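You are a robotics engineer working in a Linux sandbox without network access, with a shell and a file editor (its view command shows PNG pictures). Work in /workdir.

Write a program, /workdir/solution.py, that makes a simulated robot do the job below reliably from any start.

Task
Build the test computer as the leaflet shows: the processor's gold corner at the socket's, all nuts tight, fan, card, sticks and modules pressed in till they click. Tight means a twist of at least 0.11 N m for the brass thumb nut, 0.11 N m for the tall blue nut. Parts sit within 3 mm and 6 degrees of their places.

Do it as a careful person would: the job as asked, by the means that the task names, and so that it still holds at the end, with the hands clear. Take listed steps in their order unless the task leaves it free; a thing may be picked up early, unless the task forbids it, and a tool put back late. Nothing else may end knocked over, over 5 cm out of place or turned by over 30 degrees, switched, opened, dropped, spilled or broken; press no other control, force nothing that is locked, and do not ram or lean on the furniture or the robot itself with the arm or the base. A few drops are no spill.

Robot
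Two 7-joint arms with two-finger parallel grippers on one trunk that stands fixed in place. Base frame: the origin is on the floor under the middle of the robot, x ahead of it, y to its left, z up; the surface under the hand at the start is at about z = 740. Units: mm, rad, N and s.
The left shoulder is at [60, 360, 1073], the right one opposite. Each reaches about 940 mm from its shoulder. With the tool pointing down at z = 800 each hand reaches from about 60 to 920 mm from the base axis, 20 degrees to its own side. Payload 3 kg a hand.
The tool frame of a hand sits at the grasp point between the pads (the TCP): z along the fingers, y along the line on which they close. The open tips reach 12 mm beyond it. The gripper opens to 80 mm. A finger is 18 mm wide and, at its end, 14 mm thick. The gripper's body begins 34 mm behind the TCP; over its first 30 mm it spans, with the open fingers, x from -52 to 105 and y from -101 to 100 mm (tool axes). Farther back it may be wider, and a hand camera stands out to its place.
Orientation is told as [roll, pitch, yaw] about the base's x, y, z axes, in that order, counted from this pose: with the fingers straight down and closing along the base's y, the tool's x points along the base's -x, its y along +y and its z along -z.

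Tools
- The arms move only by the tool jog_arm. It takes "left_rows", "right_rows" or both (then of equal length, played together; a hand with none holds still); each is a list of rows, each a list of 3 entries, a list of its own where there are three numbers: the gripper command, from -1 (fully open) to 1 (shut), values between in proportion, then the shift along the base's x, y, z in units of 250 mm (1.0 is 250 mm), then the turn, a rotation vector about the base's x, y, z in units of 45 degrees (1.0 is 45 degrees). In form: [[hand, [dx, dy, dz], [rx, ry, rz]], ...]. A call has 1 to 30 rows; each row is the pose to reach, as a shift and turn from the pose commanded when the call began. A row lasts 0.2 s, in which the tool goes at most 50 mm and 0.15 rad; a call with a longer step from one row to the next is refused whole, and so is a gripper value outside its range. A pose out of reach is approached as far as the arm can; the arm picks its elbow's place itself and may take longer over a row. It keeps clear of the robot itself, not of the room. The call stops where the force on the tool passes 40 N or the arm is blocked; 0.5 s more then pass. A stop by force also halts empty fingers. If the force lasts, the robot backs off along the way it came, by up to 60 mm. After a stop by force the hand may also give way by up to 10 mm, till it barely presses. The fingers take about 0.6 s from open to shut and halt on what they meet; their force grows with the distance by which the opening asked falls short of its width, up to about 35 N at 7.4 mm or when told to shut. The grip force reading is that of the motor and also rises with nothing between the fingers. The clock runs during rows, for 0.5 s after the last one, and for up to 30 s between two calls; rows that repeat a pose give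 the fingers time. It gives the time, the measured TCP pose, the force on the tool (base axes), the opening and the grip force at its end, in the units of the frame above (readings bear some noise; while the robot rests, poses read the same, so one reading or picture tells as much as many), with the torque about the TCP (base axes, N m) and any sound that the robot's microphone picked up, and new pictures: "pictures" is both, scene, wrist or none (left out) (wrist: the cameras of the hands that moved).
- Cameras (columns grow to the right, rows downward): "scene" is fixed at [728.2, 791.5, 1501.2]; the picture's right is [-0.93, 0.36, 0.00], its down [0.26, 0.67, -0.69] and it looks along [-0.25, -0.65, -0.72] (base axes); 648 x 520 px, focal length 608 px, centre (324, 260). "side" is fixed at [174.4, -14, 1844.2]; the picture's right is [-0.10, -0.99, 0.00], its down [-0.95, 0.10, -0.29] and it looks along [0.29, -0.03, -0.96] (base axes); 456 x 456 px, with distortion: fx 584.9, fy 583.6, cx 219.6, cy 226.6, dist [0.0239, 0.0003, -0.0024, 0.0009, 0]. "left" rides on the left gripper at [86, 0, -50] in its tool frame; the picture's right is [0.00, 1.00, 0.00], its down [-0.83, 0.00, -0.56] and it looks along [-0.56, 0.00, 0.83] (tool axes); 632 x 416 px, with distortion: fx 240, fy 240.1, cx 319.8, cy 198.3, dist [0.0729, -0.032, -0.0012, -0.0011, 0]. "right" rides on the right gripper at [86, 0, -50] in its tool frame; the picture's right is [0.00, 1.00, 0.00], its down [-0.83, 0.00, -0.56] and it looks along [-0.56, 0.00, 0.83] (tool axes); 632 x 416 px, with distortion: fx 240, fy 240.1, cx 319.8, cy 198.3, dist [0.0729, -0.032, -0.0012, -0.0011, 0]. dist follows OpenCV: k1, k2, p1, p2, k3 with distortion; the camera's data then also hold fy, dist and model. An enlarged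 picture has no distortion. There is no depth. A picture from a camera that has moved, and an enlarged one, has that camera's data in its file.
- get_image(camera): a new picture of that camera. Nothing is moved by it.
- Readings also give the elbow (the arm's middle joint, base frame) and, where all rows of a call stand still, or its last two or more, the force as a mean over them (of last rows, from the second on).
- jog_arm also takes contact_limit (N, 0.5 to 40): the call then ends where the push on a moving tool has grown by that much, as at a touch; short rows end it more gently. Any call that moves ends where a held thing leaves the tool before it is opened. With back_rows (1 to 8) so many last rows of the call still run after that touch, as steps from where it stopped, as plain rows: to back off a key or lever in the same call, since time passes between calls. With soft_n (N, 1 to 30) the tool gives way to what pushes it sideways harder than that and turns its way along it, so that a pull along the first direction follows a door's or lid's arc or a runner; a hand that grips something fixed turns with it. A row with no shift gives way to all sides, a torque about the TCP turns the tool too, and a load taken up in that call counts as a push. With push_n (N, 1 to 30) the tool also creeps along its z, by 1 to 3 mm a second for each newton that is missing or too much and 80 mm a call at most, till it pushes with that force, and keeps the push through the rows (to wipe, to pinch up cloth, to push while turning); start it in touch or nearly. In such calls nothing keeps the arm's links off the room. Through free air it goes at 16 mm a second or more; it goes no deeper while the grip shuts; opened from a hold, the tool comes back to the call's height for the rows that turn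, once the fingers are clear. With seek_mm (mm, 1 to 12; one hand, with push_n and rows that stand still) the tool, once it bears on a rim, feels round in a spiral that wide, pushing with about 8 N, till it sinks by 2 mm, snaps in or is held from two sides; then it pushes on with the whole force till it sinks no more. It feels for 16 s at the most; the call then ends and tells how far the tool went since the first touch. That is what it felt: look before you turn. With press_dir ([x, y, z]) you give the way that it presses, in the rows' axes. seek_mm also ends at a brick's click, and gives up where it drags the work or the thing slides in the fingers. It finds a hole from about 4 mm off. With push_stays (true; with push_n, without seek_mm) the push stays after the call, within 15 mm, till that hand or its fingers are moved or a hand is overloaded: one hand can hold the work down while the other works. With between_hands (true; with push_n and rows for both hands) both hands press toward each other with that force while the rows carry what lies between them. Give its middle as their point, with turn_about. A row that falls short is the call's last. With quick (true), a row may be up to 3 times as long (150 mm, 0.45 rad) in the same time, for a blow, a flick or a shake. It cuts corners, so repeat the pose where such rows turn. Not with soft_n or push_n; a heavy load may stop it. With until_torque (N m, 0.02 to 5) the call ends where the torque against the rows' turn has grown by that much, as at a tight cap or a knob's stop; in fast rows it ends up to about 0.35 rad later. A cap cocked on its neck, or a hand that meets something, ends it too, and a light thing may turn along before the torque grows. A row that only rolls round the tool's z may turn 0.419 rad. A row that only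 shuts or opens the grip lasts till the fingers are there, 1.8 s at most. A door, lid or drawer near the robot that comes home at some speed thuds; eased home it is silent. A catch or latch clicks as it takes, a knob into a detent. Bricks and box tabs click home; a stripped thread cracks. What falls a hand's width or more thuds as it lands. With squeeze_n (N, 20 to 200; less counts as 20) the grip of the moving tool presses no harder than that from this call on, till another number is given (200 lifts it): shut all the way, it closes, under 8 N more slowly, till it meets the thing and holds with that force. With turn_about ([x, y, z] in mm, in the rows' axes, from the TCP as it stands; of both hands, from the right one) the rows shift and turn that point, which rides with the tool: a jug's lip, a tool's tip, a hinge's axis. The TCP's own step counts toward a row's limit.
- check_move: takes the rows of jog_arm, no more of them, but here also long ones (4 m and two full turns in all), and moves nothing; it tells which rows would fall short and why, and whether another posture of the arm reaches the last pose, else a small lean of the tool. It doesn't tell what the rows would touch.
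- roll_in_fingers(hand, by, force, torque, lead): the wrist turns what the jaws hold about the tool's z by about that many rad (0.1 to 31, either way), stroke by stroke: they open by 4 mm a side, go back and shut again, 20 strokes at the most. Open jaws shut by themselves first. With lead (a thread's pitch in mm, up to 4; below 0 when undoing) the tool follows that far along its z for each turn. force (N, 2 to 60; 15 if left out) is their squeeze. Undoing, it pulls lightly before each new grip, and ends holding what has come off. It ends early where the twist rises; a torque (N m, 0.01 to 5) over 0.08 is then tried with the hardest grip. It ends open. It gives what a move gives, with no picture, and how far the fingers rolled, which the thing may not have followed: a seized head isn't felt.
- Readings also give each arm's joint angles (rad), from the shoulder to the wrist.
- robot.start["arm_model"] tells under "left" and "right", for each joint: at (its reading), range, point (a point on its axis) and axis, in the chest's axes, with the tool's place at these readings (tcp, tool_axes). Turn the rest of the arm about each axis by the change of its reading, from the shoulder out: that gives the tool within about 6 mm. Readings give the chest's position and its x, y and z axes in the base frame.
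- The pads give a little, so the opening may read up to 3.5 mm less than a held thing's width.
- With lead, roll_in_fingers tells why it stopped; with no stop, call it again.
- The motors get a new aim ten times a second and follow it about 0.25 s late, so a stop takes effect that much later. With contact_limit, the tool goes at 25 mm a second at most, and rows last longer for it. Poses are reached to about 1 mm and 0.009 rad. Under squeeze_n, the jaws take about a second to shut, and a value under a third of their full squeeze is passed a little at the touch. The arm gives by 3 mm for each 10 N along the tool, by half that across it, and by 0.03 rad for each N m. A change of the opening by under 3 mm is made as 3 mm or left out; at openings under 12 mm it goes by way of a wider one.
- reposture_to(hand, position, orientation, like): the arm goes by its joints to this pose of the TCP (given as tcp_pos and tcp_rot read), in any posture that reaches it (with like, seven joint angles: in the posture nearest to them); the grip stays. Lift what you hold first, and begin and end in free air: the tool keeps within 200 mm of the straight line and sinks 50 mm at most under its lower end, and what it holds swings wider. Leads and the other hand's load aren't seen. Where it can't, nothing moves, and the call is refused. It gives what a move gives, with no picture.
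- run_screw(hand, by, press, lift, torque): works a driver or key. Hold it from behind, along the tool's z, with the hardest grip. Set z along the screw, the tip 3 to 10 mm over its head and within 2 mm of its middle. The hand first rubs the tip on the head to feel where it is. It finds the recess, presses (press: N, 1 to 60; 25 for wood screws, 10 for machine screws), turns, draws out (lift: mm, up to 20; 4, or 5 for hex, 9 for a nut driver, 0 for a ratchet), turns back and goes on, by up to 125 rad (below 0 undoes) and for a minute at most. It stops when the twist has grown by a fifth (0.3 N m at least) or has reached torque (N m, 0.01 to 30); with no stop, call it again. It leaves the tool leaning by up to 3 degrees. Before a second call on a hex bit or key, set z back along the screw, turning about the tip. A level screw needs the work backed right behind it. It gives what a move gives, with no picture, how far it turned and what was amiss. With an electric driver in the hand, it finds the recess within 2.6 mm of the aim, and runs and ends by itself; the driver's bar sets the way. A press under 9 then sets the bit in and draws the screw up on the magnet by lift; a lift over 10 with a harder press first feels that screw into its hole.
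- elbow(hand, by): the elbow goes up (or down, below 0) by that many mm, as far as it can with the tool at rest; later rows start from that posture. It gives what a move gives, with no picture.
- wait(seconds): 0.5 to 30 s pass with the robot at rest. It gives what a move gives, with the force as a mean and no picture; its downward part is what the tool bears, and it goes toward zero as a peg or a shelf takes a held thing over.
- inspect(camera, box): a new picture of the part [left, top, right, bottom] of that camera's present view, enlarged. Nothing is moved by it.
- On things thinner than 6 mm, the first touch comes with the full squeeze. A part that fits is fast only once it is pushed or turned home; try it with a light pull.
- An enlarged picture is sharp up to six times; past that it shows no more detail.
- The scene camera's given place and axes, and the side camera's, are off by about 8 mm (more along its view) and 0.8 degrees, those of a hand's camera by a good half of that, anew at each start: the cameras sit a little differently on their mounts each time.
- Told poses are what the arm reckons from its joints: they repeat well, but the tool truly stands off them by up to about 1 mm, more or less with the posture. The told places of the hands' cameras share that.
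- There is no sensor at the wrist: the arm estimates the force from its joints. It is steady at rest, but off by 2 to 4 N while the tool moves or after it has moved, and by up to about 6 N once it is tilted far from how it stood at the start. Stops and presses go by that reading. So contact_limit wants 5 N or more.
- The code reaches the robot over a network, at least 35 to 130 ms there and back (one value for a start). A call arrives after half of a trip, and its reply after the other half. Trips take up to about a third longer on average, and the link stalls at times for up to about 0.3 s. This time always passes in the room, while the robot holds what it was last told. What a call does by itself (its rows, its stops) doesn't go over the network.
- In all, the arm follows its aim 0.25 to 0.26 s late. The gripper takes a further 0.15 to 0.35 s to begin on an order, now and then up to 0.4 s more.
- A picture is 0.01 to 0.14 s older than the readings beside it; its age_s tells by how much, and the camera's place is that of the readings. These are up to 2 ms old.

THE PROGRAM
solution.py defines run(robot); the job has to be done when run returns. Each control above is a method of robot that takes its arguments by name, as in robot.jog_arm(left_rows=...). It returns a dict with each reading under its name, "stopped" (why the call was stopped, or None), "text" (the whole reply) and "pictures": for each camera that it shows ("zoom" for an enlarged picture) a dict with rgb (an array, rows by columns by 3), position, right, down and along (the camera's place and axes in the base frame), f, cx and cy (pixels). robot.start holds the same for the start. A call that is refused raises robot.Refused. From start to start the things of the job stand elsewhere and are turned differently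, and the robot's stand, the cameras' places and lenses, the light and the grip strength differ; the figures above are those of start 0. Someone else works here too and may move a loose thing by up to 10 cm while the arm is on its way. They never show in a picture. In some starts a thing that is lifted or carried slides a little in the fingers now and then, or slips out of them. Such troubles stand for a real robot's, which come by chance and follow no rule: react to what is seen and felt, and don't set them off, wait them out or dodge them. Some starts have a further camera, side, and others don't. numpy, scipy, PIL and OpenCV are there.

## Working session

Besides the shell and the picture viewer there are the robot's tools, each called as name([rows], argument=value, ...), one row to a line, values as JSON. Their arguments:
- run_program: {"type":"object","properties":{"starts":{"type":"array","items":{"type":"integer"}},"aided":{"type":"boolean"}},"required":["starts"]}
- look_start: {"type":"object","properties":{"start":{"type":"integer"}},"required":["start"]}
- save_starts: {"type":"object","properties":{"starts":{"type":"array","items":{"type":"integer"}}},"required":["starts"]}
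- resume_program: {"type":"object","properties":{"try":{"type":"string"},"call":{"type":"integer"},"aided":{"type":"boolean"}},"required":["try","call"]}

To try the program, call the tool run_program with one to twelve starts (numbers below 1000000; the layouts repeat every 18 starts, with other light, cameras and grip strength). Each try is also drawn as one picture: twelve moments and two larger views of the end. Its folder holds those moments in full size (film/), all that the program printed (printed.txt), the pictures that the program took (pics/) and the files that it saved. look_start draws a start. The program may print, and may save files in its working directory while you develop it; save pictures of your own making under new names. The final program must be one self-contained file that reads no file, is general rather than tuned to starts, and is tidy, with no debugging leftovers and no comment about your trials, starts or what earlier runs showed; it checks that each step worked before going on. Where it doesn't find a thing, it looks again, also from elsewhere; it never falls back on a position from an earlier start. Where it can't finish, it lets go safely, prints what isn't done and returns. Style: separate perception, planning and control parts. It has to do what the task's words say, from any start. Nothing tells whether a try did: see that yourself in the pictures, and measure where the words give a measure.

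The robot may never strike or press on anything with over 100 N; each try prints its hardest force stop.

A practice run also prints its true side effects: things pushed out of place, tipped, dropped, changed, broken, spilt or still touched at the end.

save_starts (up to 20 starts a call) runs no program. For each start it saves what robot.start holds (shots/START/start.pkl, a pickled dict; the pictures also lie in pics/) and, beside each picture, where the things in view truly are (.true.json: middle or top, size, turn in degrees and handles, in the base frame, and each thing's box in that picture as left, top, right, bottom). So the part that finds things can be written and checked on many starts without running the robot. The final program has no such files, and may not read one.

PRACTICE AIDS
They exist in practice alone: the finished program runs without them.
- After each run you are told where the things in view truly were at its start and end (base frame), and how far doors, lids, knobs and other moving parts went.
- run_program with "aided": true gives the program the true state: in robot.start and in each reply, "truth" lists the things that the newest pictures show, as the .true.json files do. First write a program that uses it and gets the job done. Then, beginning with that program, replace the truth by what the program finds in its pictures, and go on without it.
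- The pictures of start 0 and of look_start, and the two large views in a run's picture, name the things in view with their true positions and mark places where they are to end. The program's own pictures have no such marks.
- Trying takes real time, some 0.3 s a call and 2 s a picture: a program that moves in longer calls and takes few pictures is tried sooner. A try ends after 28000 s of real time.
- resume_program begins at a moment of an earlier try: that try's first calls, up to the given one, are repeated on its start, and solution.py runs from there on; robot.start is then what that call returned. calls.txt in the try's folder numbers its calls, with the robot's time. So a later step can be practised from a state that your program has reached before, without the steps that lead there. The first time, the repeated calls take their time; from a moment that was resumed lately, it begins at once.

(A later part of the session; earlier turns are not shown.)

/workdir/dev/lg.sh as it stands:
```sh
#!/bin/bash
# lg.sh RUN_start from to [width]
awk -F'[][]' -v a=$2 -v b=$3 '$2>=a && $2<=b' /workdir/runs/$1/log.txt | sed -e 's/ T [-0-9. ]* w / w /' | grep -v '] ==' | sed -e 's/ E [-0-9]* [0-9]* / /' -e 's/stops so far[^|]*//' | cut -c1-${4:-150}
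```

```bash
cd /workdir; ls; ls runs | tail -20; wc -l src/*
```

```text
__pycache__
dev
mosaic.py
pics
runs
shots
solution.py
src
start0
v
037_start219
037_start220
037_start221
037_start222
037_start223
037_start224
037_start225
037_start226
038_start227
038_start228
038_start229
038_start230
038_start231
038_start232
038_start233
038_start234
038_start235
038_start236
038_start237
038_start238
    33 src/00_head.py
   209 src/10_geom.py
    42 src/20_robot.py
   225 src/22_parts.py
   236 src/30_view.py
    30 src/32_camera.py
   252 src/34_find.py
   199 src/36_scene.py
   125 src/40_arm.py
    81 src/42_clear.py
   581 src/44_plan.py
   159 src/50_hand.py
   180 src/52_eyes.py
   418 src/54_handling.py
   187 src/60_job.py
  2957 total
```

```bash
cd /workdir; cat src/52_eyes*
```

```text
# ---------------------------------------------------------------------------
# Control: looking and measuring
# ---------------------------------------------------------------------------

def measure_leaflet(hand, tray):
    """The pose of the leaflet's stand, from as many views as that takes."""
    views = []
    for y in (60, 330, 200, 420):
        hand.go(tool_pose(carry(tray, (-70, y, 290)), 0, 12))
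        views.append(hand.view())
        score, pose = find_leaflet(views, tray)
        if len(views) > 1 and score > FOUND:
            return pose
    raise Trouble('the leaflet is not to be seen')


def find_again(hand, scene, thing):
    """Measure a loose part closely; False if it is not where it was."""
    kind = thing.kind
    view = hand.view(surroundings(kind, thing.pose, 14)).behind(scene.blockers([thing]))
    tilts = 3 * (kind is BOARD)
    merit, pose = judge([view], kind, thing.pose, loose_doubt(kind, thing.pose, 4, 4, tilts))
    merit, pose = judge([view], kind, pose, loose_doubt(kind, pose, 1, 1, tilts / 3))
    if merit > STILL_THERE:
        thing.pose = pose
    return merit > STILL_THERE


def resolve(views, scene, thing):
    """Settle from several views whether a doubtful part lies flat or askew; False if it is not there at all."""
    kind = thing.kind

    def usable(view):
        return scene.unexplained(view, kind.tints[:1], thing) & ~cover(view, moved(*view.blockers[0]), 2)

    def likelihood(fit):
        return fit[0] + 0.04 * (kind not in SQUAT and np.trace(fit[1][:3, :3]) > 2.8)

    fits = [identify_askew(views, kind, thing.middle, usable), judge(views, kind, thing.pose, (3,) * 6)]
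    if kind in KEYED + SQUAT:
        twin = turn(z=180) if kind in KEYED else somersault(kind.middle)
        fits.append(judge(views, kind, max(fits, key=leading)[1] @ twin, (1,) * 6))
    free = max(fits, key=likelihood)
    flat = max((judge(views, kind, pose, loose_doubt(kind, pose, 3, 3))
                for pose in (scene.settled(kind, thing.pose), scene.settled(kind, free[1]))), key=likelihood)
    tilted = free[0] > flat[0] + 0.08
    merit, pose = free if tilted else flat
    thing.pose, thing.doubtful = tab_sided(views, kind, pose) if kind in UNMARKED else pose, False
    thing.askew = thing.pose[2, 2] < 0 if kind in KEYED and abs(thing.pose[2, 2]) > 0.9 else tilted
    return merit > STILL_THERE


def measure_build(hand, scene, place=None, load=None):
    """Measure where the build stands, most closely about a place; False if it is not about where it was."""
    base, solids = scene.base, scene.base.kind.solids

    def view_of(points):
        view = hand.view(points, load and (load.thing.kind.bodies, load.pose))
        return view.behind(scene.blockers([base, load and load.thing]))

    views = [view_of(surroundings(base.kind, base.pose, 10))]
    fits = [fit_shape([(views[0], solids)], base.pose, (reach, reach, 0, 0, 0, 1 + reach / 4), rounds=4)
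            for reach in (4, 14, 35)]
    pose, score = max(fits, key=lambda fit: fit[1] - length((fit[0] - base.pose)[:2, 3]) / 300)
    if score < (STILL_THERE if length((pose - base.pose)[:2, 3]) < 4 else BUILD_FOUND):
        return False
    scene.move_build(pose)
    if place is not None:
        views.append(view_of(carry(scene.pose_of(place), [(x, y, 0) for x in (-30, 30) for y in (-45, 45)])))
    scene.move_build(fit_shape([(view, solids) for view in views], pose, (1.5, 1.5, 0, 0, 0, 0.5), rounds=2)[0])
    return True


def find_build(hand, scene):
    """Look for the build all round where it was; False if it is not to be seen."""
    base = scene.base
    view = hand.view()
    for x, y in sorted(itertools.product((0, -60, 60), (0, -60, 60, -110, 110)), key=length):
        pose, score = fit_shape([(view, base.kind.solids)], shift(x, y) @ base.pose, (35, 35, 0, 0, 0, 15), rounds=4)
        if score > BUILD_FOUND:
            scene.move_build(pose)
            return True
    return False


def measure_seated(hand, scene, thing, highest):
    """The score of a part in its place and its pose there, up to so high above its seat."""
    kind, seat = thing.kind, scene.pose_of(thing.place)
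    seat = min(alike(kind, seat), key=lambda pose: length(turn_between(pose, thing.pose)))
    points = np.vstack([surroundings(kind, shift(z=height) @ seat, 8) for height in (0, highest)])
    view = hand.view(points).behind(scene.blockers([thing]))

    def fit(pose, doubt):
        return refit([view], kind.against_board, pose, level_frame(kind, pose), doubt, most=350)

    fits = [fit(shift(z=height) @ seat, (0.3, 0.3, 3, 0, 0, 0)) for height in np.arange(0, highest + 1, 5)]
    pose = max(fits, key=lambda fit: fit[1] - abs((fit[0] - thing.pose)[2, 3]) / 80)[0]
    pose, score = fit(pose, (1.5, 1.5, 0, 1.5, 1.5, 0 if kind.round else 3))
    return score, pose


class Sighting:
    """A picture of a held part, with the pose in the tool's axes that fits it best, and the edges that it shows.

    The part is free to have slid and turned between the pads, by about doubt from the guess.
    """

    def __init__(self, hand, kind, guess, doubt, screens=()):
        self.kind, self.tool = kind, hand.pose
        self.view = hand.view(surroundings(kind, self.tool @ guess, 10)).behind([(screens, np.eye(4))])
        self.pose, self.score = self.locate(kind.against_board, guess, doubt)
        self.pose = self.pose if self.score > STILL_THERE else guess
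        self.edges = imprint(self.view, kind, self.tool @ self.pose)

    def fit(self, shape, guess, doubt, rounds):
        pose, score = refit([self.view], shape, self.tool @ guess, self.tool, doubt, rounds=rounds)
        return inverse(self.tool) @ pose, score

    def locate(self, shape, guess, doubt):
        swivel = 0.5 * doubt * (self.kind is BOARD)
        rough, _ = self.fit(shape, guess, (doubt, 0, doubt, swivel, 1.5 * doubt, swivel), 3)
        return self.fit(shape, rough, (1, 0.4, 1, 0.4, 1.5, 0.4), 2)

    def agreement(self, shape, pose):
        return self.fit(shape, pose, (0.25, 0.25, 0.25, 0, 0, 0), 1)[1]

    def lead_over(self, other):
        """How much better this picture agrees with its own pose than with that of another."""
        return self.score - self.agreement(self.kind.against_board, other.pose)

    def slide_since(self, old):
        """How the part has moved in the tool since an older picture; None if it has not.

        The old picture's own edges tell that best, but on a round part most of them are mere glints.
        """
        if old.edges:
            poses = [self.locate(old.edges, guess, doubt)[0] for guess, doubt in ((old.pose, 5), (self.pose, 1.5))]
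            following, followed = max(((self.agreement(old.edges, pose), pose) for pose in poses), key=leading)
            if self.agreement(old.edges, old.pose) > max(0.3, following - 0.1):
                return None
            if following > 0.45 and not self.kind.round:
                return followed @ inverse(old.pose)
        if self.score > STILL_THERE and min(self.lead_over(old), old.lead_over(self)) > 0.15:
            return self.pose @ inverse(old.pose)
        return None


class Load:
    """A part in a hand: pose is its pose in the tool's axes, kept up by looking at it."""

    def __init__(self, hand, thing, hold, pose, screens=()):
        self.hand, self.thing, self.hold, self.width = hand, thing, hold, hand.width
        self.origin = pose
        self.pose = self.centred(inverse(hand.pose) @ pose)
        self.sighting = Sighting(hand, thing.kind, self.pose, 2, screens)

    def centred(self, pose):
        """The pose as the pads leave it: midway between them and square to them."""
        spot, axis = carry(pose, self.hold.pinch.spot), pose[:3, :3] @ self.hold.pinch.axis
        squaring = np.eye(4) if self.thing.kind is BOARD else aligning(axis, (0, np.sign(axis[1]), 0))
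        return shift(spot[0], 0, spot[2]) @ squaring @ shift(*-spot) @ pose

    @property
    def held(self):
        return self.hand.opening == 0 and self.hand.width > (1.0 if self.hold.pinch.rough else max(2.0, self.width - 4))

    def check(self):
        if not self.held:
            raise Trouble(f'the {self.thing.kind.name} slipped out of the fingers')

    def update(self):
        """Look at the part and take account of any sliding; gives how far that has moved its corners."""
        before, old, corners = self.pose, self.sighting, self.thing.kind.corners
        new = Sighting(self.hand, self.thing.kind, old.pose, 5)
        slide = new.pose @ inverse(before) if old.score < STILL_THERE and new.score > FOUND else new.slide_since(old)
        if slide is not None:
            self.sighting, self.pose = new, self.centred(slide @ before)
        return np.linalg.norm(carry(before, corners) - carry(self.pose, corners), axis=1).max()
```

```bash
cd /workdir; cat src/54_handling*
```

```text
# ---------------------------------------------------------------------------
# Control: moving, taking and fitting parts
# ---------------------------------------------------------------------------

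REST_POSES = {'left': tool_pose((620, 480, 1040)), 'right': tool_pose((620, -360, 1040))}
TOUCH_N, FEEL_N, PRESS_N = 6, 8, 30
THREAD_PITCH = 0.8
# What shows that a nut is tight: the mm by which it pries the pads apart, and the N m with which it resists.
PRYING, FIRM_TWIST = 0.45, 0.25


class Handling:
    """What the hands can do with the parts."""

    def __init__(self, link, hands, scene):
        self.link, self.hands, self.scene = link, hands, scene
        self.planner = Planner(scene, {side: hand.arm for side, hand in hands.items()})

    # Moving and looking

    def travel(self, hand, target, load=None, opening=None):
        """Go to a pose over all that stands in the way; the other hand makes room first."""
        for other in self.hands.values():
            if other is not hand and length(other.position - REST_POSES[other.side][:3, 3]) > 20:
                self.follow_route(other, REST_POSES[other.side])
        self.planner.busy_side = hand.side
        self.follow_route(hand, target, load, opening)

    def follow_route(self, hand, target, load=None, opening=None):
        points = [body_skin()[::3], finger_skin(OPEN, 40.0, 0.0)[::3]]
        if load:
            points.append(carry(load.pose, load.thing.kind.skin))
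        passage = self.planner.setting(load and load.thing).passage(
            hand.side, hand.joints, hand.aim, target, np.vstack(points), bool(load))
        rise, *stops = passage.stops[1:]
        if opening is not None:
            if length((rise - hand.aim)[:2, 3]) < 1 and length(turn_between(rise, hand.aim)) < 1:
                self.move(hand, rise)
            hand.opening = opening
        self.move(hand, rise, *stops, load=load)
        if passage.onward:
            hand.take_posture(passage.onward[0], passage.posture)
            self.move(hand, *passage.onward, load=load)

    def move(self, hand, *targets, load=None, **options):
        """A move through free air, which has to arrive."""
        stopped = hand.go(*targets, **options)['stopped']
        if not stopped and 3 < length(hand.position - targets[-1][:3, 3]) < 20 and length(hand.reading('ft_force')) < 8:
            stopped = hand.go(targets[-1], **options)['stopped']
        if load:
            load.check()
        if length(hand.position - targets[-1][:3, 3]) > 4 or length(turn_between(hand.pose, targets[-1])) > 3:
            raise Trouble(f'the {hand.side} hand did not arrive: {stopped or "out of reach"}')

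    def look_at(self, target, distance, **wishes):
        """Bring a camera to bear on a point; gives its hand."""
        stance = self.planner.setting().vantage(np.asarray(target, float), distance, **wishes)
        if stance.side is None:
            raise Trouble('no camera gets to see that place')
        self.travel(self.hands[stance.side], stance.tool, opening=OPEN)
        return self.hands[stance.side]

    def look_around(self, hand):
        view = hand.view()
        self.scene.take_in(view, hand.view)
        return view

    def examine(self, thing):
        """Look at a doubtful part from three sides; False if it is not there."""
        kind, spot, views = thing.kind, thing.middle, []
        for yaw in (-75, 0, 75):
            hand = self.look_at(spot, 170 + kind.radius, yaw=yaw, pitch=6)
            view = hand.view(spot + (kind.radius + 25) * STAR)
            views.append(view.behind(self.scene.blockers([thing])))
        return resolve(views, self.scene, thing)

    def check_build(self, hand, place=None, load=None):
        if not measure_build(hand, self.scene, place, load):
            raise BuildMoved('the build is not where it was')

    # Taking and putting

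    def carry_out(self, transfer):
        hand = self.hands[transfer.pick.side]
        if transfer.hold is None:
            return self.drag(hand, transfer)
        if transfer.place is BOARD_PLACE:
            self.travel(hand, shift(-60, 0, 120) @ transfer.put.tool, opening=OPEN)
            self.check_build(hand)
        load = self.pick(hand, transfer)
        try:
            self.move(hand, backed(hand.aim, 16), load=load, step=5)
            if transfer.handover:
                load = self.hand_over(load, self.hands[transfer.put.side], transfer.handover)
            if transfer.place:
                self.seat(load, transfer.place, transfer.put.part)
            else:
                self.set_down(load, transfer.put.part)
        except Trouble:
            self.planner.shunned += [transfer.pick, transfer.put]
            self.put_back(load)
            raise

    def drag(self, hand, transfer):
        """Draw a part along under the tips of the shut fingers."""
        start, end = transfer.pick.tool, transfer.put.tool
        self.planner.shunned.append(transfer.pick)
        self.travel(hand, shift(z=20) @ start, opening=0.0)
        self.scene.lose(transfer.thing)
        hand.go(shift(z=-3) @ start, step=3, contact_limit=TOUCH_N)
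        hand.go(at_height(end, hand.aim[2, 3]), step=3, push_n=TOUCH_N)
        self.withdraw(hand)

    def pick(self, hand, transfer):
        """Measure a part from close by and shut the fingers on it."""
        thing, hold, stance = transfer.thing, transfer.hold, transfer.pick
        relief = self.planner.setting().relief
        outlook = lookout(stance.tool)
        self.planner.shunned.append(stance)
        self.travel(hand, shift(z=np.clip(8 - relief.sinking(outlook, hold.fingers, 4), 0, 40)) @ outlook,
                    opening=min(OPEN, hold.opening + 16))
        before, thing.doubtful = thing.pose, True
        if not thing.askew and not find_again(hand, self.scene, thing):
            self.scene.lose(thing)
            self.look_around(hand)
            raise Trouble(f'the {thing.kind.name} is not where it was')
        pose = thing.pose @ inverse(before) @ stance.part
        tool = pose @ hold.tool
        blocked = -self.planner.setting(thing).relief.sinking(tool, hold.fingers, 0)
        if blocked > 1.5:
            raise Trouble(f'there is no room for the hand at the {thing.kind.name}')
        tool = shift(z=max(0.0, blocked)) @ tool
        hand.opening = hold.opening
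        self.move(hand, backed(tool, 45), *[backed(tool, 26)] * 2)
        hand.go(*[backed(tool, height) for height in (4, 2.5, 1.2, 0)], step=5, contact_limit=10)
        if hand.position[2] - tool[2, 3] > 2.5:
            raise Trouble(f'the fingers met something at the {thing.kind.name}')
        hand.set_fingers(0)
        less, more = (0.55 * hold.pinch.width, 4) if hold.pinch.rough else (3.5, 1.5)
        if not -less < hand.width - hold.pinch.width < more or (thing.fallen and length(hand.reading('ft_force')) > 22):
            hand.set_fingers(hold.opening)
            raise Trouble(f'the fingers did not get the {thing.kind.name}')
        self.planner.shunned.pop()
        thing.doubtful = False
        return Load(hand, thing, hold, pose, self.scene.screens)

    def hand_over(self, load, taker, handover):
        """Pass a part to the other hand; gives that hand's load."""
        giver, hold = load.hand, handover.hold

        def aside(hand, tool):
            return shift(y=210 * hand.arm.sign) @ tool @ shift(z=-70)

        self.travel(giver, aside(giver, handover.part @ load.hold.tool), load)
        self.follow_route(taker, aside(taker, handover.part @ hold.tool), opening=hold.opening + 10)
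        if load.update() > 8:
            raise Trouble(f'the {load.thing.kind.name} has slid too far to be handed over')
        giving, taking = handover.part @ inverse(load.pose), handover.part @ hold.tool
        try:
            self.move(giver, giving, giving, load=load)
            self.move(taker, *[taking @ shift(z=-45)] * 2)
            self.move(taker, taking, step=5, contact_limit=10, load=load)
            taker.set_fingers(0)
            if not -3.5 < taker.width - hold.pinch.width < 2.5:
                raise Trouble(f'the other hand did not get the {load.thing.kind.name}')
            grasp = inverse(taker.pose) @ giver.pose @ load.pose
            giver.set_fingers(load.hold.release)
        except Trouble:
            taker.set_fingers(hold.opening + 10)
            taker.go(taker.aim @ shift(z=-50), aside(taker, taking))
            giver.go(aside(giver, giving))
            raise
        giver.go(giving @ shift(z=-70), aside(giver, giving), step=25)
        taker.go(aside(taker, taking))
        return Load(taker, load.thing, hold, taker.pose @ grasp)

    def lower(self, load, goal, entry, enough=0.0):
        """Bring a part down toward its goal till it touches; gives how far above that it is.

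        The fingers keep off the work, if the part gets low enough without that.
        """
        hand, tool = load.hand, goal @ inverse(load.pose)
        start = shift(z=entry + 6) @ tool
        sinking = self.planner.setting(load.thing).relief.sinking(start, load.hold.fingers)
        if sinking < -1:
            raise Trouble(f'there is no room to put the {load.thing.kind.name}')
        self.move(hand, start, start, load=load, step=20)
        sinking += -1.0 if entry + 7 - sinking < enough else 1.5
        hand.go(shift(z=-np.clip(sinking, 0, entry + 8.5)) @ start, step=3, contact_limit=TOUCH_N)
        return self.height(load, goal)

    def height(self, load, goal):
        load.check()
        return (load.hand.pose @ load.pose)[2, 3] - goal[2, 3]

    def let_go(self, load):
        hand = load.hand
        hand.set_fingers(load.hold.release)
        if hand.width > load.hold.release + 1:
            hand.set_fingers(hand.width + 8)
        self.withdraw(hand)

    def withdraw(self, hand):
        """Up from the work, to where the camera sees it well."""
        work = hand.aim
        self.move(hand, *[backed(work, 28)] * 2, lookout(work), step=14)

    def set_down(self, load, goal):
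        """Put a part on the bench, or back into its holder."""
        hand, thing, rough = load.hand, load.thing, load.hold.pinch.rough
        slotted = thing.kind in KEYED and goal[2, 2] > 0.9
        entry = 16 if rough or slotted else 4
        self.travel(hand, shift(z=entry + 25) @ goal @ inverse(load.pose), load)
        if not rough:
            load.update()
        if self.lower(load, goal, entry) > 5 and slotted:
            hand.seek(FEEL_N)
        if self.height(load, goal) > 6 and not rough:
            raise Trouble(f'the {thing.kind.name} met something on its way down')
        thing.pose = at_height(hand.pose @ load.pose, goal[2, 3])
        self.let_go(load)
        if rough or not find_again(hand, self.scene, thing):
            self.scene.lose(thing)

    def put_back(self, load):
        """After a trouble: return the part to where it came from or to a free spot, or else forget where it is."""
        hand, thing = load.hand, load.thing
        if load.held and load.origin[2, 3] < TABLE + 100:
            with contextlib.suppress(Trouble):
                self.set_down(load, load.origin)
        if load.held:
            spare = self.planner.setting(thing).laying(thing, hand.side, load.hold)
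            with contextlib.suppress(Trouble):
                if spare.side:
                    self.set_down(load, spare.part)
        if load.held:
            hand.go(at_height(hand.aim, TABLE), step=4, contact_limit=TOUCH_N)
        if hand.opening == 0:
            thing.pose = hand.pose @ load.pose
            hand.set_fingers(load.hold.release)
            self.scene.lose(thing)

    def seat(self, load, place, planned):
        """Bring a part onto its stud or into its slot and let go; it may also have clicked or slipped into it."""
        hand, thing, clicks = load.hand, load.thing, self.link.clicks
        spin = inverse(self.planner.goal(place)) @ planned
        spin = turn(z=min(thing.kind.turns, key=lambda yaw: abs(wrap(yaw - heading(spin[:, 0])))))
        try:
            self.insert(load, place, spin)
        except Trouble:
            off = (hand.pose @ load.pose - self.scene.pose_of(place))[:3, 3]
            if length(off[:2]) > 15 or (load.held and self.link.clicks == clicks):
                raise
        thing.pose = self.scene.pose_of(place) @ spin
        thing.place, thing.done = place, place.fixing == 'press' and self.link.clicks > clicks
        self.let_go(load)
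        self.check_seated(hand, thing)

    def insert(self, load, place, spin):
        """Lower a part till it is on its stud or in its slot, and press it if it is held over its middle."""
        hand, clicks = load.hand, self.link.clicks
        presses = place.fixing == 'press' and length(load.hold.pinch.spot[:2]) < 5

        def hover():
            return shift(z=place.entry + 32) @ self.scene.pose_of(place) @ spin @ inverse(load.pose)

        self.travel(hand, hover(), load)
        for _ in range(3):
            for _ in range(3):
                if load.update() < 3:
                    break
                self.move(hand, hover(), load=load)
            if place is not BOARD_PLACE:
                self.check_build(hand, place, load)
            goal = self.scene.pose_of(place) @ spin
            height = self.lower(load, goal, place.entry, place.inside - 7)
            if self.link.clicks == clicks and (presses or height > place.inside):
                hand.seek(PRESS_N if presses else FEEL_N)
                height = self.height(load, goal)
            if -2.5 < height <= place.inside or self.link.clicks > clicks:
                return
            self.move(hand, shift(z=12) @ hand.aim, hover(), load=load, step=10)
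        raise Misfit(load.thing, 'does not go in')

    def check_seated(self, hand, thing):
        """Look whether a part that was just let go is in its place; if not, it counts as lost."""
        place = thing.place
        for second_look in (False, True):
            if second_look:
                self.check_build(hand, place)
            merit, pose = measure_seated(hand, self.scene, thing, place.entry + 4)
            if thing.done or (merit > STILL_THERE and self.scene.sits(place, pose)):
                thing.done = thing.done or not place.fixing
                level = self.scene.pose_of(place)[2, 3]
                thing.pose = at_height(pose, level) if thing.done and place is not BOARD_PLACE else pose
                return
        self.scene.lose(thing)
        raise Trouble(f'the {thing.kind.name} is not in its place')

    # Making fast

    def make_fast(self, thing):
        if thing.place.fixing == 'screw':
            self.screw_home(thing)
        elif thing.place.fixing == 'press':
            self.press_home(thing)
        else:
            self.check_seated(self.look_at(thing.middle, 170 + thing.kind.radius), thing)

    def press_home(self, thing):
        """Press a part that stands in its slot with shut fingers, till it clicks."""
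        stance, clicks = self.planner.setting(thing).crowning(thing), self.link.clicks
        if stance.side is None:
            raise Trouble(f'no hand gets to press the {thing.kind.name}')
        hand, before = self.hands[stance.side], self.scene.base.pose
        self.planner.shunned.append(stance)
        self.travel(hand, shift(z=45) @ stance.tool, opening=0.0)
        self.check_build(hand, thing.place)
        tool = self.scene.base.pose @ inverse(before) @ stance.tool
        self.move(hand, *[shift(z=thing.place.entry + 6) @ tool] * 2, step=20)
        for _ in range(2):
            if self.link.clicks == clicks:
                hand.go(shift(z=-3) @ tool, step=3, contact_limit=TOUCH_N)
                if hand.position[2] > tool[2, 3] - 1.5:
                    hand.press(PRESS_N)
        thing.done = self.link.clicks > clicks
        hand.opening = 40.0
        self.withdraw(hand)
        self.check_seated(hand, thing)
        if not thing.done:
            raise Misfit(thing, 'did not click')

    def screw_home(self, nut):
        """Turn a nut that sits on its stud, stroke by stroke, till it is tight."""
        sweep = self.planner.setting(nut).sweep(nut)
        if sweep.cost == np.inf:
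            raise Trouble(f'no hand gets to turn the {nut.kind.name}')
        hand = self.hands[sweep.side]
        outlook = shift(z=LOOK_BACK - 10) @ Turning(hand, sweep, self.scene.pose_of(nut.place), 0.0).tool(sweep.first)
        self.travel(hand, outlook, opening=sweep.hold.opening)
        self.check_build(hand, nut.place)
        self.check_seated(hand, nut)
        turning = Turning(hand, sweep, self.scene.pose_of(nut.place), self.standing_out(nut))
        self.move(hand, *[shift(z=22) @ turning.tool(sweep.first)] * 2)
        hand.go(turning.tool(sweep.first), step=5, contact_limit=10)
        try:
            tight = turning.tighten()
        finally:
            hand.set_fingers(sweep.hold.opening)
        self.withdraw(hand)
        self.check_build(hand, nut.place)
        self.check_seated(hand, nut)
        if not tight or self.standing_out(nut) > 2.5:
            raise Trouble(f'the {nut.kind.name} is not tight')
        nut.pose, nut.done = self.scene.pose_of(nut.place), True

    def standing_out(self, thing):
        return max(0.0, (thing.pose - self.scene.pose_of(thing.place))[2, 3])


class Turning:
    """A hand at work on a nut, which is thought to stand so high above its seat."""

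    def __init__(self, hand, sweep, seat, height):
        self.hand, self.sweep, self.seat, self.height = hand, sweep, seat[:3, 3], height
        self.span = sweep.first - sweep.last

    def tool(self, yaw):
        return shift(*self.seat + self.height * UP) @ turn(z=yaw) @ self.sweep.hold.tool

    def arc(self, start, end):
        step = 22.5 if lean_of(self.sweep.hold.tool) < 0.5 else 8.0
        return np.linspace(start, end, int(np.ceil(abs(end - start) / step)) + 1)

    def regrip(self, yaw):
        """The rows that let go at this yaw, turn back and take the nut anew."""
        back = [(self.tool(yaw), self.sweep.hold.opening) for yaw in self.arc(yaw, self.sweep.first)]
        return back + [(back[-1][0], 0.0)]

    def play(self, rows):
        """Play rows that end with the fingers shut on the nut."""
        for start in range(0, len(rows), 30):
            stopped = self.hand.jog(*zip(*rows[start:start + 30]))['stopped']
            if stopped:
                raise Trouble(f'the turning was stopped: {stopped}')
        if abs(self.hand.width - self.sweep.hold.pinch.width + 1) > 2.5:
            raise Trouble('the fingers lost the nut')

    def screw(self, turns):
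        rows, yaws = [], self.arc(self.sweep.first, self.sweep.last)
        for _ in range(int(round(turns * 360 / self.span))):
            for yaw in yaws[1:]:
                self.height = max(0.0, self.height - THREAD_PITCH * (yaws[0] - yaws[1]) / 360)
                rows.append((self.tool(yaw), 0.0))
            rows += self.regrip(yaws[-1])
        self.play(rows)

    def slips(self):
        """Whether the nut stands against the full grip, so that its corners pry the pads apart."""
        widths = [self.hand.width]
        for yaw in self.sweep.first - np.arange(8, min(self.span, 64) + 1, 8):
            self.play([(self.tool(yaw), 0.0)])
            widths.append(self.hand.width)
            if np.ptp(widths) > PRYING and self.hand.reading('wrist_torque')[2] > FIRM_TWIST:
                return True
        self.play(self.regrip(yaw))
        return (widths - np.minimum.accumulate(widths)).max() > PRYING

    def tighten(self):
        self.play([(self.hand.aim, 0.0)] * 2)
        self.screw(self.height / THREAD_PITCH)
        for _ in range(8):
            if self.slips():
                return True
            self.screw(0.75)
        return False
```

```bash
cd /workdir; cat src/60_job* src/50_hand*
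```

```text
# ---------------------------------------------------------------------------
# The job
# ---------------------------------------------------------------------------

# Where the cameras look when they search the bench, about the tray's middle.
SEARCH_TARGETS = [(-40, -60), (-40, 200), (-60, 430), (-60, 680), (130, 690)]
# For one search after another: the hand's yaw, a sideways shift of the targets and the camera's distance.
SEARCH_STYLES = [(0, 0, 350), (-60, 60, 290), (60, -60, 290), (0, 110, 250)]
TRAY_OUTLOOKS = [tool_pose((540, -300, 1060), 0, 22), tool_pose((600, -220, 1080), 0, 15),
                 tool_pose((500, -380, 1040), 30, 22)]
MOST_TROUBLES, MOST_MOVES = 12, 50


def calibrate(hand):
    """Calibrate a hand's camera, against one background after another till that succeeds."""
    for x in (560, 470, 520):
        hand.go(tool_pose((x, 300 * hand.arm.sign, 970), 0, 15))
        if hand.calibrate() > FOUND:
            return
    raise Trouble(f'the {hand.side} camera does not make out the fingers')


def get_ready(hands):
    """Calibrate both cameras and find the tray and the leaflet; gives the scene."""
    for hand in hands.values():
        calibrate(hand)
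    hand = hands['right']
    for outlook in TRAY_OUTLOOKS:
        hand.go(outlook)
        tray = find_tray(hand.view(), hand.view)
        if tray is not None:
            return Scene(tray, measure_leaflet(hand, tray))
    raise Trouble('the parts tray is not to be seen')


class Job:
    """Takes the leaflet's steps in their order."""

    def __init__(self, link, hands, scene):
        self.scene, self.hands = scene, hands
        self.handling = Handling(link, hands, scene)
        self.planner = self.handling.planner
        self.search_styles = itertools.cycle(SEARCH_STYLES)
        self.under_board = False

    def open_places(self, places):
        return [place for place in places if not (self.scene.at(place) and self.scene.at(place).done)]

    def build(self):
        self.search()
        if not (self.scene.of(FRAME) or self.search(FRAME) or self.search(FRAME)):
            raise Trouble('the frame is not to be seen')
        for places in STEPS:
            self.take_step(places)

    def take_step(self, places):
        troubles, unmended = 0, None
        for _ in range(MOST_MOVES):
            try:
                trouble, unmended = unmended, None
                if trouble:
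                    self.recover(trouble)
                if not self.open_places(places):
                    return
                self.advance(self.open_places(places))
            except Trouble as trouble:
                troubles, unmended = troubles + 1, trouble
                print(f'Trouble: {trouble}.')
                if troubles >= MOST_TROUBLES:
                    break
        raise Trouble(f'the {places[0].kind.name} does not get to its place')

    def advance(self, places):
        """Do the next thing that these places need."""
        kind = places[0].kind
        seated = next(filter(None, map(self.scene.at, places)), None)
        doubtful = next((thing for thing in self.scene.loose(kind) if thing.doubtful and kind is not BOARD), None)
        if self.scene.leads:
            self.follow(self.scene.leads.pop())
        elif seated:
            self.handling.make_fast(seated)
        elif doubtful:
            self.settle_doubt(doubtful, places)
        elif self.scene.loose(kind):
            self.handling.carry_out(self.next_transfer(places))
        else:
            self.find(kind)

    def settle_doubt(self, thing, places):
        """Examine a part; it may turn out to be gone, or to sit in one of these places."""
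        if self.handling.examine(thing):
            thing.place = next((place for place in places if self.scene.sits(place, thing.pose)), None)
        else:
            self.scene.things.remove(thing)

    def next_transfer(self, places):
        transfer = next((transfer for transfer in self.planner.transfers(places) if transfer.thing), None)
        if transfer is None:
            self.planner.shunned.clear()
            for thing in self.scene.loose(places[0].kind):
                self.scene.lose(thing)
            raise Trouble(f'no {places[0].kind.name} can be brought to its place')
        return transfer

    def search(self, kind=None):
        """Look the bench over, each time from other places, till one more part of a kind is found."""
        yaw, offset, distance = next(self.search_styles)
        known, traces = len(self.scene.of(kind)), []
        for x, y in SEARCH_TARGETS[::-1 if self.planner.busy_side == 'left' else 1]:
            view = self.handling.look_around(
                self.handling.look_at(carry(self.scene.tray, (x, y + offset, 0)), distance, yaw=yaw))
            if len(self.scene.of(kind)) > known:
                return True
            traces += self.scene.traces(view, kind)[:1] if kind else []
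        return self.track_down(kind, traces)

    def track_down(self, kind, traces):
        """Examine spots that show a kind's colours, till one turns out to be such a part."""
        tried = []
        for spot in traces if kind not in (FRAME, BOARD) else ():
            if len(tried) < 3 and all(length(spot - other) > 15 + kind.radius / 2 for other in tried):
                tried.append(spot)
                thing = Thing(kind, shift(*spot - kind.middle))
                if self.handling.examine(thing):
                    self.scene.things.append(thing)
                    return True
        return False

    def find(self, kind):
        """Look for a part that has not been seen: by turns under the loose mainboard and all over the bench."""
        self.under_board = not self.under_board
        for board in self.scene.loose(BOARD) if self.under_board else ():
            covered = self.scene.covered(board.pose)
            transfer = self.planner.uncovering(board) if len(covered) else NO_TRANSFER
            if transfer.thing:
                self.scene.expect(kind, covered.mean(0))
                return self.handling.carry_out(transfer)
        if not self.search(kind):
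            raise Trouble(f'no {kind.name} is to be seen')

    def follow(self, lead):
        """Look for a missing part about a spot, from several sides."""
        spot, traces = np.r_[lead.spot[:2], self.scene.support(lead.spot, lead.kind)], []
        for yaw in (0, -70, 70):
            if len(self.scene.of(lead.kind)) < lead.count:
                hand = self.handling.look_at(spot, 270, yaw=yaw)
                for view in self.handling.look_around(hand), hand.view(spot + 60 * STAR):
                    traces += self.scene.traces(view, lead.kind)[:2]
        if len(self.scene.of(lead.kind)) < lead.count:
            self.track_down(lead.kind, sorted(traces, key=lambda trace: length(trace - spot)))

    def recover(self, trouble):
        """Get the hand clear of the work, and draw the lesson from a trouble."""
        hand = self.hands[self.planner.busy_side]
        if hand.position[2] < TABLE + 150:
            hand.go(shift(z=45) @ hand.aim, step=10, contact_limit=15)
        if isinstance(trouble, BuildMoved):
            find_build(self.handling.look_at(self.scene.base.middle, 330), self.scene)
        if isinstance(trouble, Misfit):
            self.start_over(trouble.thing)

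    def start_over(self, thing):
        """A part that has twice failed to go home is taken anew, a keyed one the other way round."""
        thing.misfits += 1
        if thing.misfits % 2 == 0:
            thing.place = None
            thing.pose = thing.pose @ turn(z=180 * (thing.kind in KEYED))

    def finish(self):
        for hand in self.hands.values():
            self.handling.follow_route(hand, REST_POSES[hand.side])


def run(robot):
    link = Link(robot)
    hands = {side: Hand(link, side) for side in ('left', 'right')}
    undone = [place for places in STEPS for place in places]
    try:
        job = Job(link, hands, get_ready(hands))
        try:
            job.build()
        finally:
            undone = job.open_places(undone)
            job.finish()
    except Trouble as trouble:
        print(f'Stopped: {trouble}.')
    print('Not done: ' + ', '.join(place.kind.name for place in undone) if undone else 'The computer is built.')
# ---------------------------------------------------------------------------
# Control: one hand and its camera
# ---------------------------------------------------------------------------

# How far the arm gives under a downward push, in mm for each N, and the share of that by which it skids outward.
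GIVE, SKID = 0.5, 0.18


class Link:
    """The connection to the robot, with its newest readings and a count of the clicks it has heard."""

    def __init__(self, robot):
        self.robot = robot
        self.readings = dict(robot.start)
        self.clicks = 0

    def call(self, control, **arguments):
        try:
            reply = getattr(self.robot, control)(**arguments)
        except self.robot.Refused as refusal:
            raise Trouble(f'{control} was refused: {refusal}') from refusal
        self.readings.update(reply)
        sounds = [line for line in reply['text'].split('\n') if 'heard' in line]
        self.clicks += any('snap' in sound or 'click' in sound for sound in sounds)
        return reply


class Hand:
    """Moves one hand, works its fingers and takes its pictures."""

    def __init__(self, link, side):
        self.link, self.side = link, side
        self.arm = Arm(link.robot.start, side)
        self.opening = OPEN
        self.aim = self.pose
        self.swaying = False
        self.mount = CAMERA_MOUNT
        self.balance = np.ones(3)
        self.lens = link.robot.start['pictures'].get(side) or link.call('get_image', camera=side)['pictures'][side]

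    def reading(self, name):
        return np.array(self.link.readings[f'{self.side}_{name}'], float)

    @property
    def pose(self):
        pose = shift(*self.reading('tcp_pos'))
        pose[:3, :3] = Rotation.from_euler('xyz', self.reading('tcp_rot')).as_matrix()
        return pose @ DOWNWARD

    @property
    def position(self):
        return self.reading('tcp_pos')

    @property
    def width(self):
        return float(self.reading('grip_width'))

    @property
    def joints(self):
        return self.reading('joint angles')

    def jog(self, poses, openings=None, trim=0.0, **options):
        """Pass through these poses in one call, and keep track of what the arm now aims at.

        trim is the share of the miss at the end that later moves make up for.
        """
        openings = openings or [self.opening] * len(poses)
        self.opening, self.swaying = openings[-1], True
        rows = [[float(1 - opening / 40), ((pose[:3, 3] - self.aim[:3, 3]) / 250).tolist(),
                 (turn_between(self.aim, pose) / 45).tolist()] for pose, opening in zip(poses, openings)]
        reply = self.link.call('jog_arm', **{f'{self.side}_rows': rows}, pictures='none', **options)
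        wanted, miss = poses[-1], self.position - poses[-1][:3, 3]
        yielded = reply['stopped'] or {'push_n', 'soft_n'} & set(options)
        if yielded or (trim and length(miss) > 3):
            self.aim = self.pose
        else:
            self.aim = placed(turn(*trim * turn_between(wanted, self.pose)) @ wanted, wanted[:3, 3] + trim * miss)
        return reply

    def go(self, *targets, step=40.0, **options):
        """Move straight from one target to the next; gives the last reply."""
        stops = [self.aim, *targets]
        poses = [pose for start, end in zip(stops, stops[1:]) for pose in self.arm.way(start, end, step)]
        while True:
            reply = self.jog(poses[:28], trim=0.25, **options)
            if reply['stopped'] or len(poses) <= 28:
                return reply
            poses = self.arm.way(self.aim, poses[28], step) + poses[29:]

    def push_way(self, force):
        """The way to aim a push that is to act straight down."""
        return unit(-UP - SKID * (force > 15) * unit((self.position - self.arm.points[0]) * (1, 1, 0)))

    def seek(self, force):
        """Feel round for a hole under what the hand holds, and push it in."""
        self.jog([self.aim] * 2, push_n=force, seek_mm=3, press_dir=self.push_way(force).tolist())

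    def press(self, force):
        """Bear down on what the tool touches, and ease off again."""
        start, way = self.aim, self.push_way(force)
        if not self.jog([start] * 8, push_n=force, press_dir=way.tolist())['stopped']:
            depth = start[2, 3] - self.position[2] + GIVE * self.reading('ft_force')[2]
            self.aim = shift(*depth * way) @ start
        self.go(*[shift(z=6) @ start] * 2, step=8)
        self.aim = self.pose

    def take_posture(self, pose, joints):
        """Go to a pose by the joints, if the robot finds a way; else the arm stays as it is."""
        angles = Rotation.from_matrix((pose @ DOWNWARD)[:3, :3]).as_euler('xyz')
        with contextlib.suppress(Trouble):
            self.link.call('reposture_to', hand=self.side, position=pose[:3, 3].tolist(), orientation=angles.tolist(),
                           like=np.asarray(joints).tolist())
            self.aim, self.swaying = self.pose, True

    def set_fingers(self, opening, **options):
        self.opening = float(np.clip(opening, 0, OPEN))
        return self.jog([self.aim] * 3, **options)

    def settle(self):
        if self.swaying:
            self.link.call('wait', seconds=0.6)
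            self.swaying = False

    def snap(self, points=None):
        """A picture enlarged about these points, or else the camera's whole view."""
        self.settle()
        rows, columns = self.lens['rgb'].shape[:2]
        frame = np.array([0, 0, columns, rows])
        if points is not None:
            pixels = View(self.lens, self.pose @ self.mount).project(points)
            low, high = np.clip(pixels.min(0), 0, frame[2:]), np.clip(pixels.max(0), 0, frame[2:])
            half = frame[2:] / 2 * np.clip(((high - low) / frame[2:]).max(), 1 / 6, 1)
            middle = np.clip((low + high) / 2, half, frame[2:] - half)
            frame = np.r_[middle - half, middle + half]
        reply = self.link.call('inspect', camera=self.side, box=[int(round(value)) for value in frame])
        return reply['pictures']['zoom']

    def view(self, points=None, load=None):
        """A view in the base frame; load is what the hand holds, as solids and their pose in the tool."""
        self.settle()
        blockers = [(finger_solids(self.width) + HAND_BODY[:1], self.pose)]
        if load:
            blockers.append((load[0], self.pose @ load[1]))
        return View(self.snap(points), self.pose @ self.mount, self.balance, blockers)

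    def calibrate(self):
        """Find where the camera sits on the hand, from pictures of the fingers."""
        sights = []
        for opening, sides in ((14, (0,)), (OPEN, (-1, 1))):
            self.set_fingers(opening)
            self.settle()
            for side in sides:
                middle = np.array([0, side * (self.width / 2 + 10), -4])
                picture = self.snap(carry(self.pose, middle + [(0, -42, 0), (0, 42, 0)]))
                sights.append((View(picture, CAMERA_MOUNT), finger_seams(self.width)))
        self.mount, self.balance, score = fit_camera(sights)
        return score
```

```bash
cd /workdir; dev/lg.sh 038_start234 830 862 260
```

```text
[830] r  8r g22 contact=10 > 674.2 -154.3 795.3 | 0.0 0.1 -0.2 | F 1 -1 2 w 22.0 
[831] r  3r g0  > 674.0 -151.7 795.3 | 0.4 0.0 0.0 | F 2 3 2 w 13.6 
[833] sight v233 network card 0.7 [-1.7 0.1 2. -0.4 0.6 0. ]
[834] r  4r g0  > 674.1 -154.6 810.6 | 0.0 0.1 -0.2 | F 2 -0 -1 w 13.6 
[835] r  13r g0  > 625.8 104.7 877.3 | 0.3 -0.2 -0.3 | F 0 -0 2 w 13.6 
[837] sight v234 network card 0.57 [-3.5 -0.9 8.6 0.5 -9.5 0.2]
[837] slid 7.8
[838] r  1r g0  > 619.1 103.6 880.5 | -0.3 0.1 -0.3 | F 1 -0 -1 w 13.6 
[840] sight v235 network card 0.71 [ 3. 0.8 -9.5 -0.5 7.9 -0.1]
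[840] slid 14.6
[841] r  1r g0  > 622.0 104.0 872.9 | 0.2 -6.3 -0.3 | F 1 -1 -2 w 13.6 
[843] sight v236 network card 0.72 [-0.5 0. 0.5 0.1 1.1 -0.1]
[845] build v238 True 0.77 [625.3 30.04 782.9 -0.03 0.01 -0.3 ] d [ 0.27 -0.05]
[846] r  3r g0  > 622.7 104.4 846.1 | 0.2 -6.3 -0.3 | F 0 -2 0 w 13.6 
[847] r  6r g0 contact=6 > 622.8 104.4 841.2 | 0.2 -6.3 -0.3 | F 1 -1 2 w 13.6 row 4: TOUCH
[847] height network card 8.3 xy [0.2 0.5]
[848] r  2r g0 push_n=30 seek_mm=3 > 619.0 104.2 838.1 | 0.3 -7.1 -0.2 | F 2 -1 0 w 13.6 the right went: [-3.4, 0.4, -3.0] | row 2: SANK/HELD
[848] height network card 5.3 xy [-2.9 0.4]
[849] r  5r g0  > 623.7 105.0 873.8 | 1.4 -6.0 -0.7 | F 0 -2 -16 w 14.5 
[851] sight v239 network card 0.37 [ 1.2 -0.5 -0.7 -0.4 -0.9 0.1]
[852] build v240 False 0.28 [625.3 30.04 782.9 -0.03 0.01 -0.3 ] d [0. 0.]
[853] r  12r g0  > 646.0 4.2 925.9 | 0.5 -7.3 -0.7 | F 3 -2 0 w 12.8 heard: thud | | row 7: the force on the tool passed its limit at 42 N (the readings are from after the stop)
[854] r  12r g0  > 496.7 50.5 897.0 | -13.9 -8.3 50.4 | F 2 -2 1 w 0.0 | row 8: the held thing left the tool
[855] r  3r g22  > 496.6 50.8 895.6 | -13.8 -8.2 50.3 | F 2 -2 1 w 22.0 
[855] TROUBLE the build is not where it was
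[856] r  12r g22  > 619.4 -360.0 1039.2 | 0.2 0.0 0.2 | F 2 0 1 w 22.0 
[857] l  12r g80  > 615.7 30.2 1042.7 | 0.6 21.8 0.4 | F -0 3 1 w 80.1 
[859] find_build True [649.16 6.39 782.91 -0.03 0.01 0.16]
[860] l  5r g80  > 505.3 51.1 925.1 | 0.3 21.8 0.3 | F -1 2 -1 w 80.1 
```

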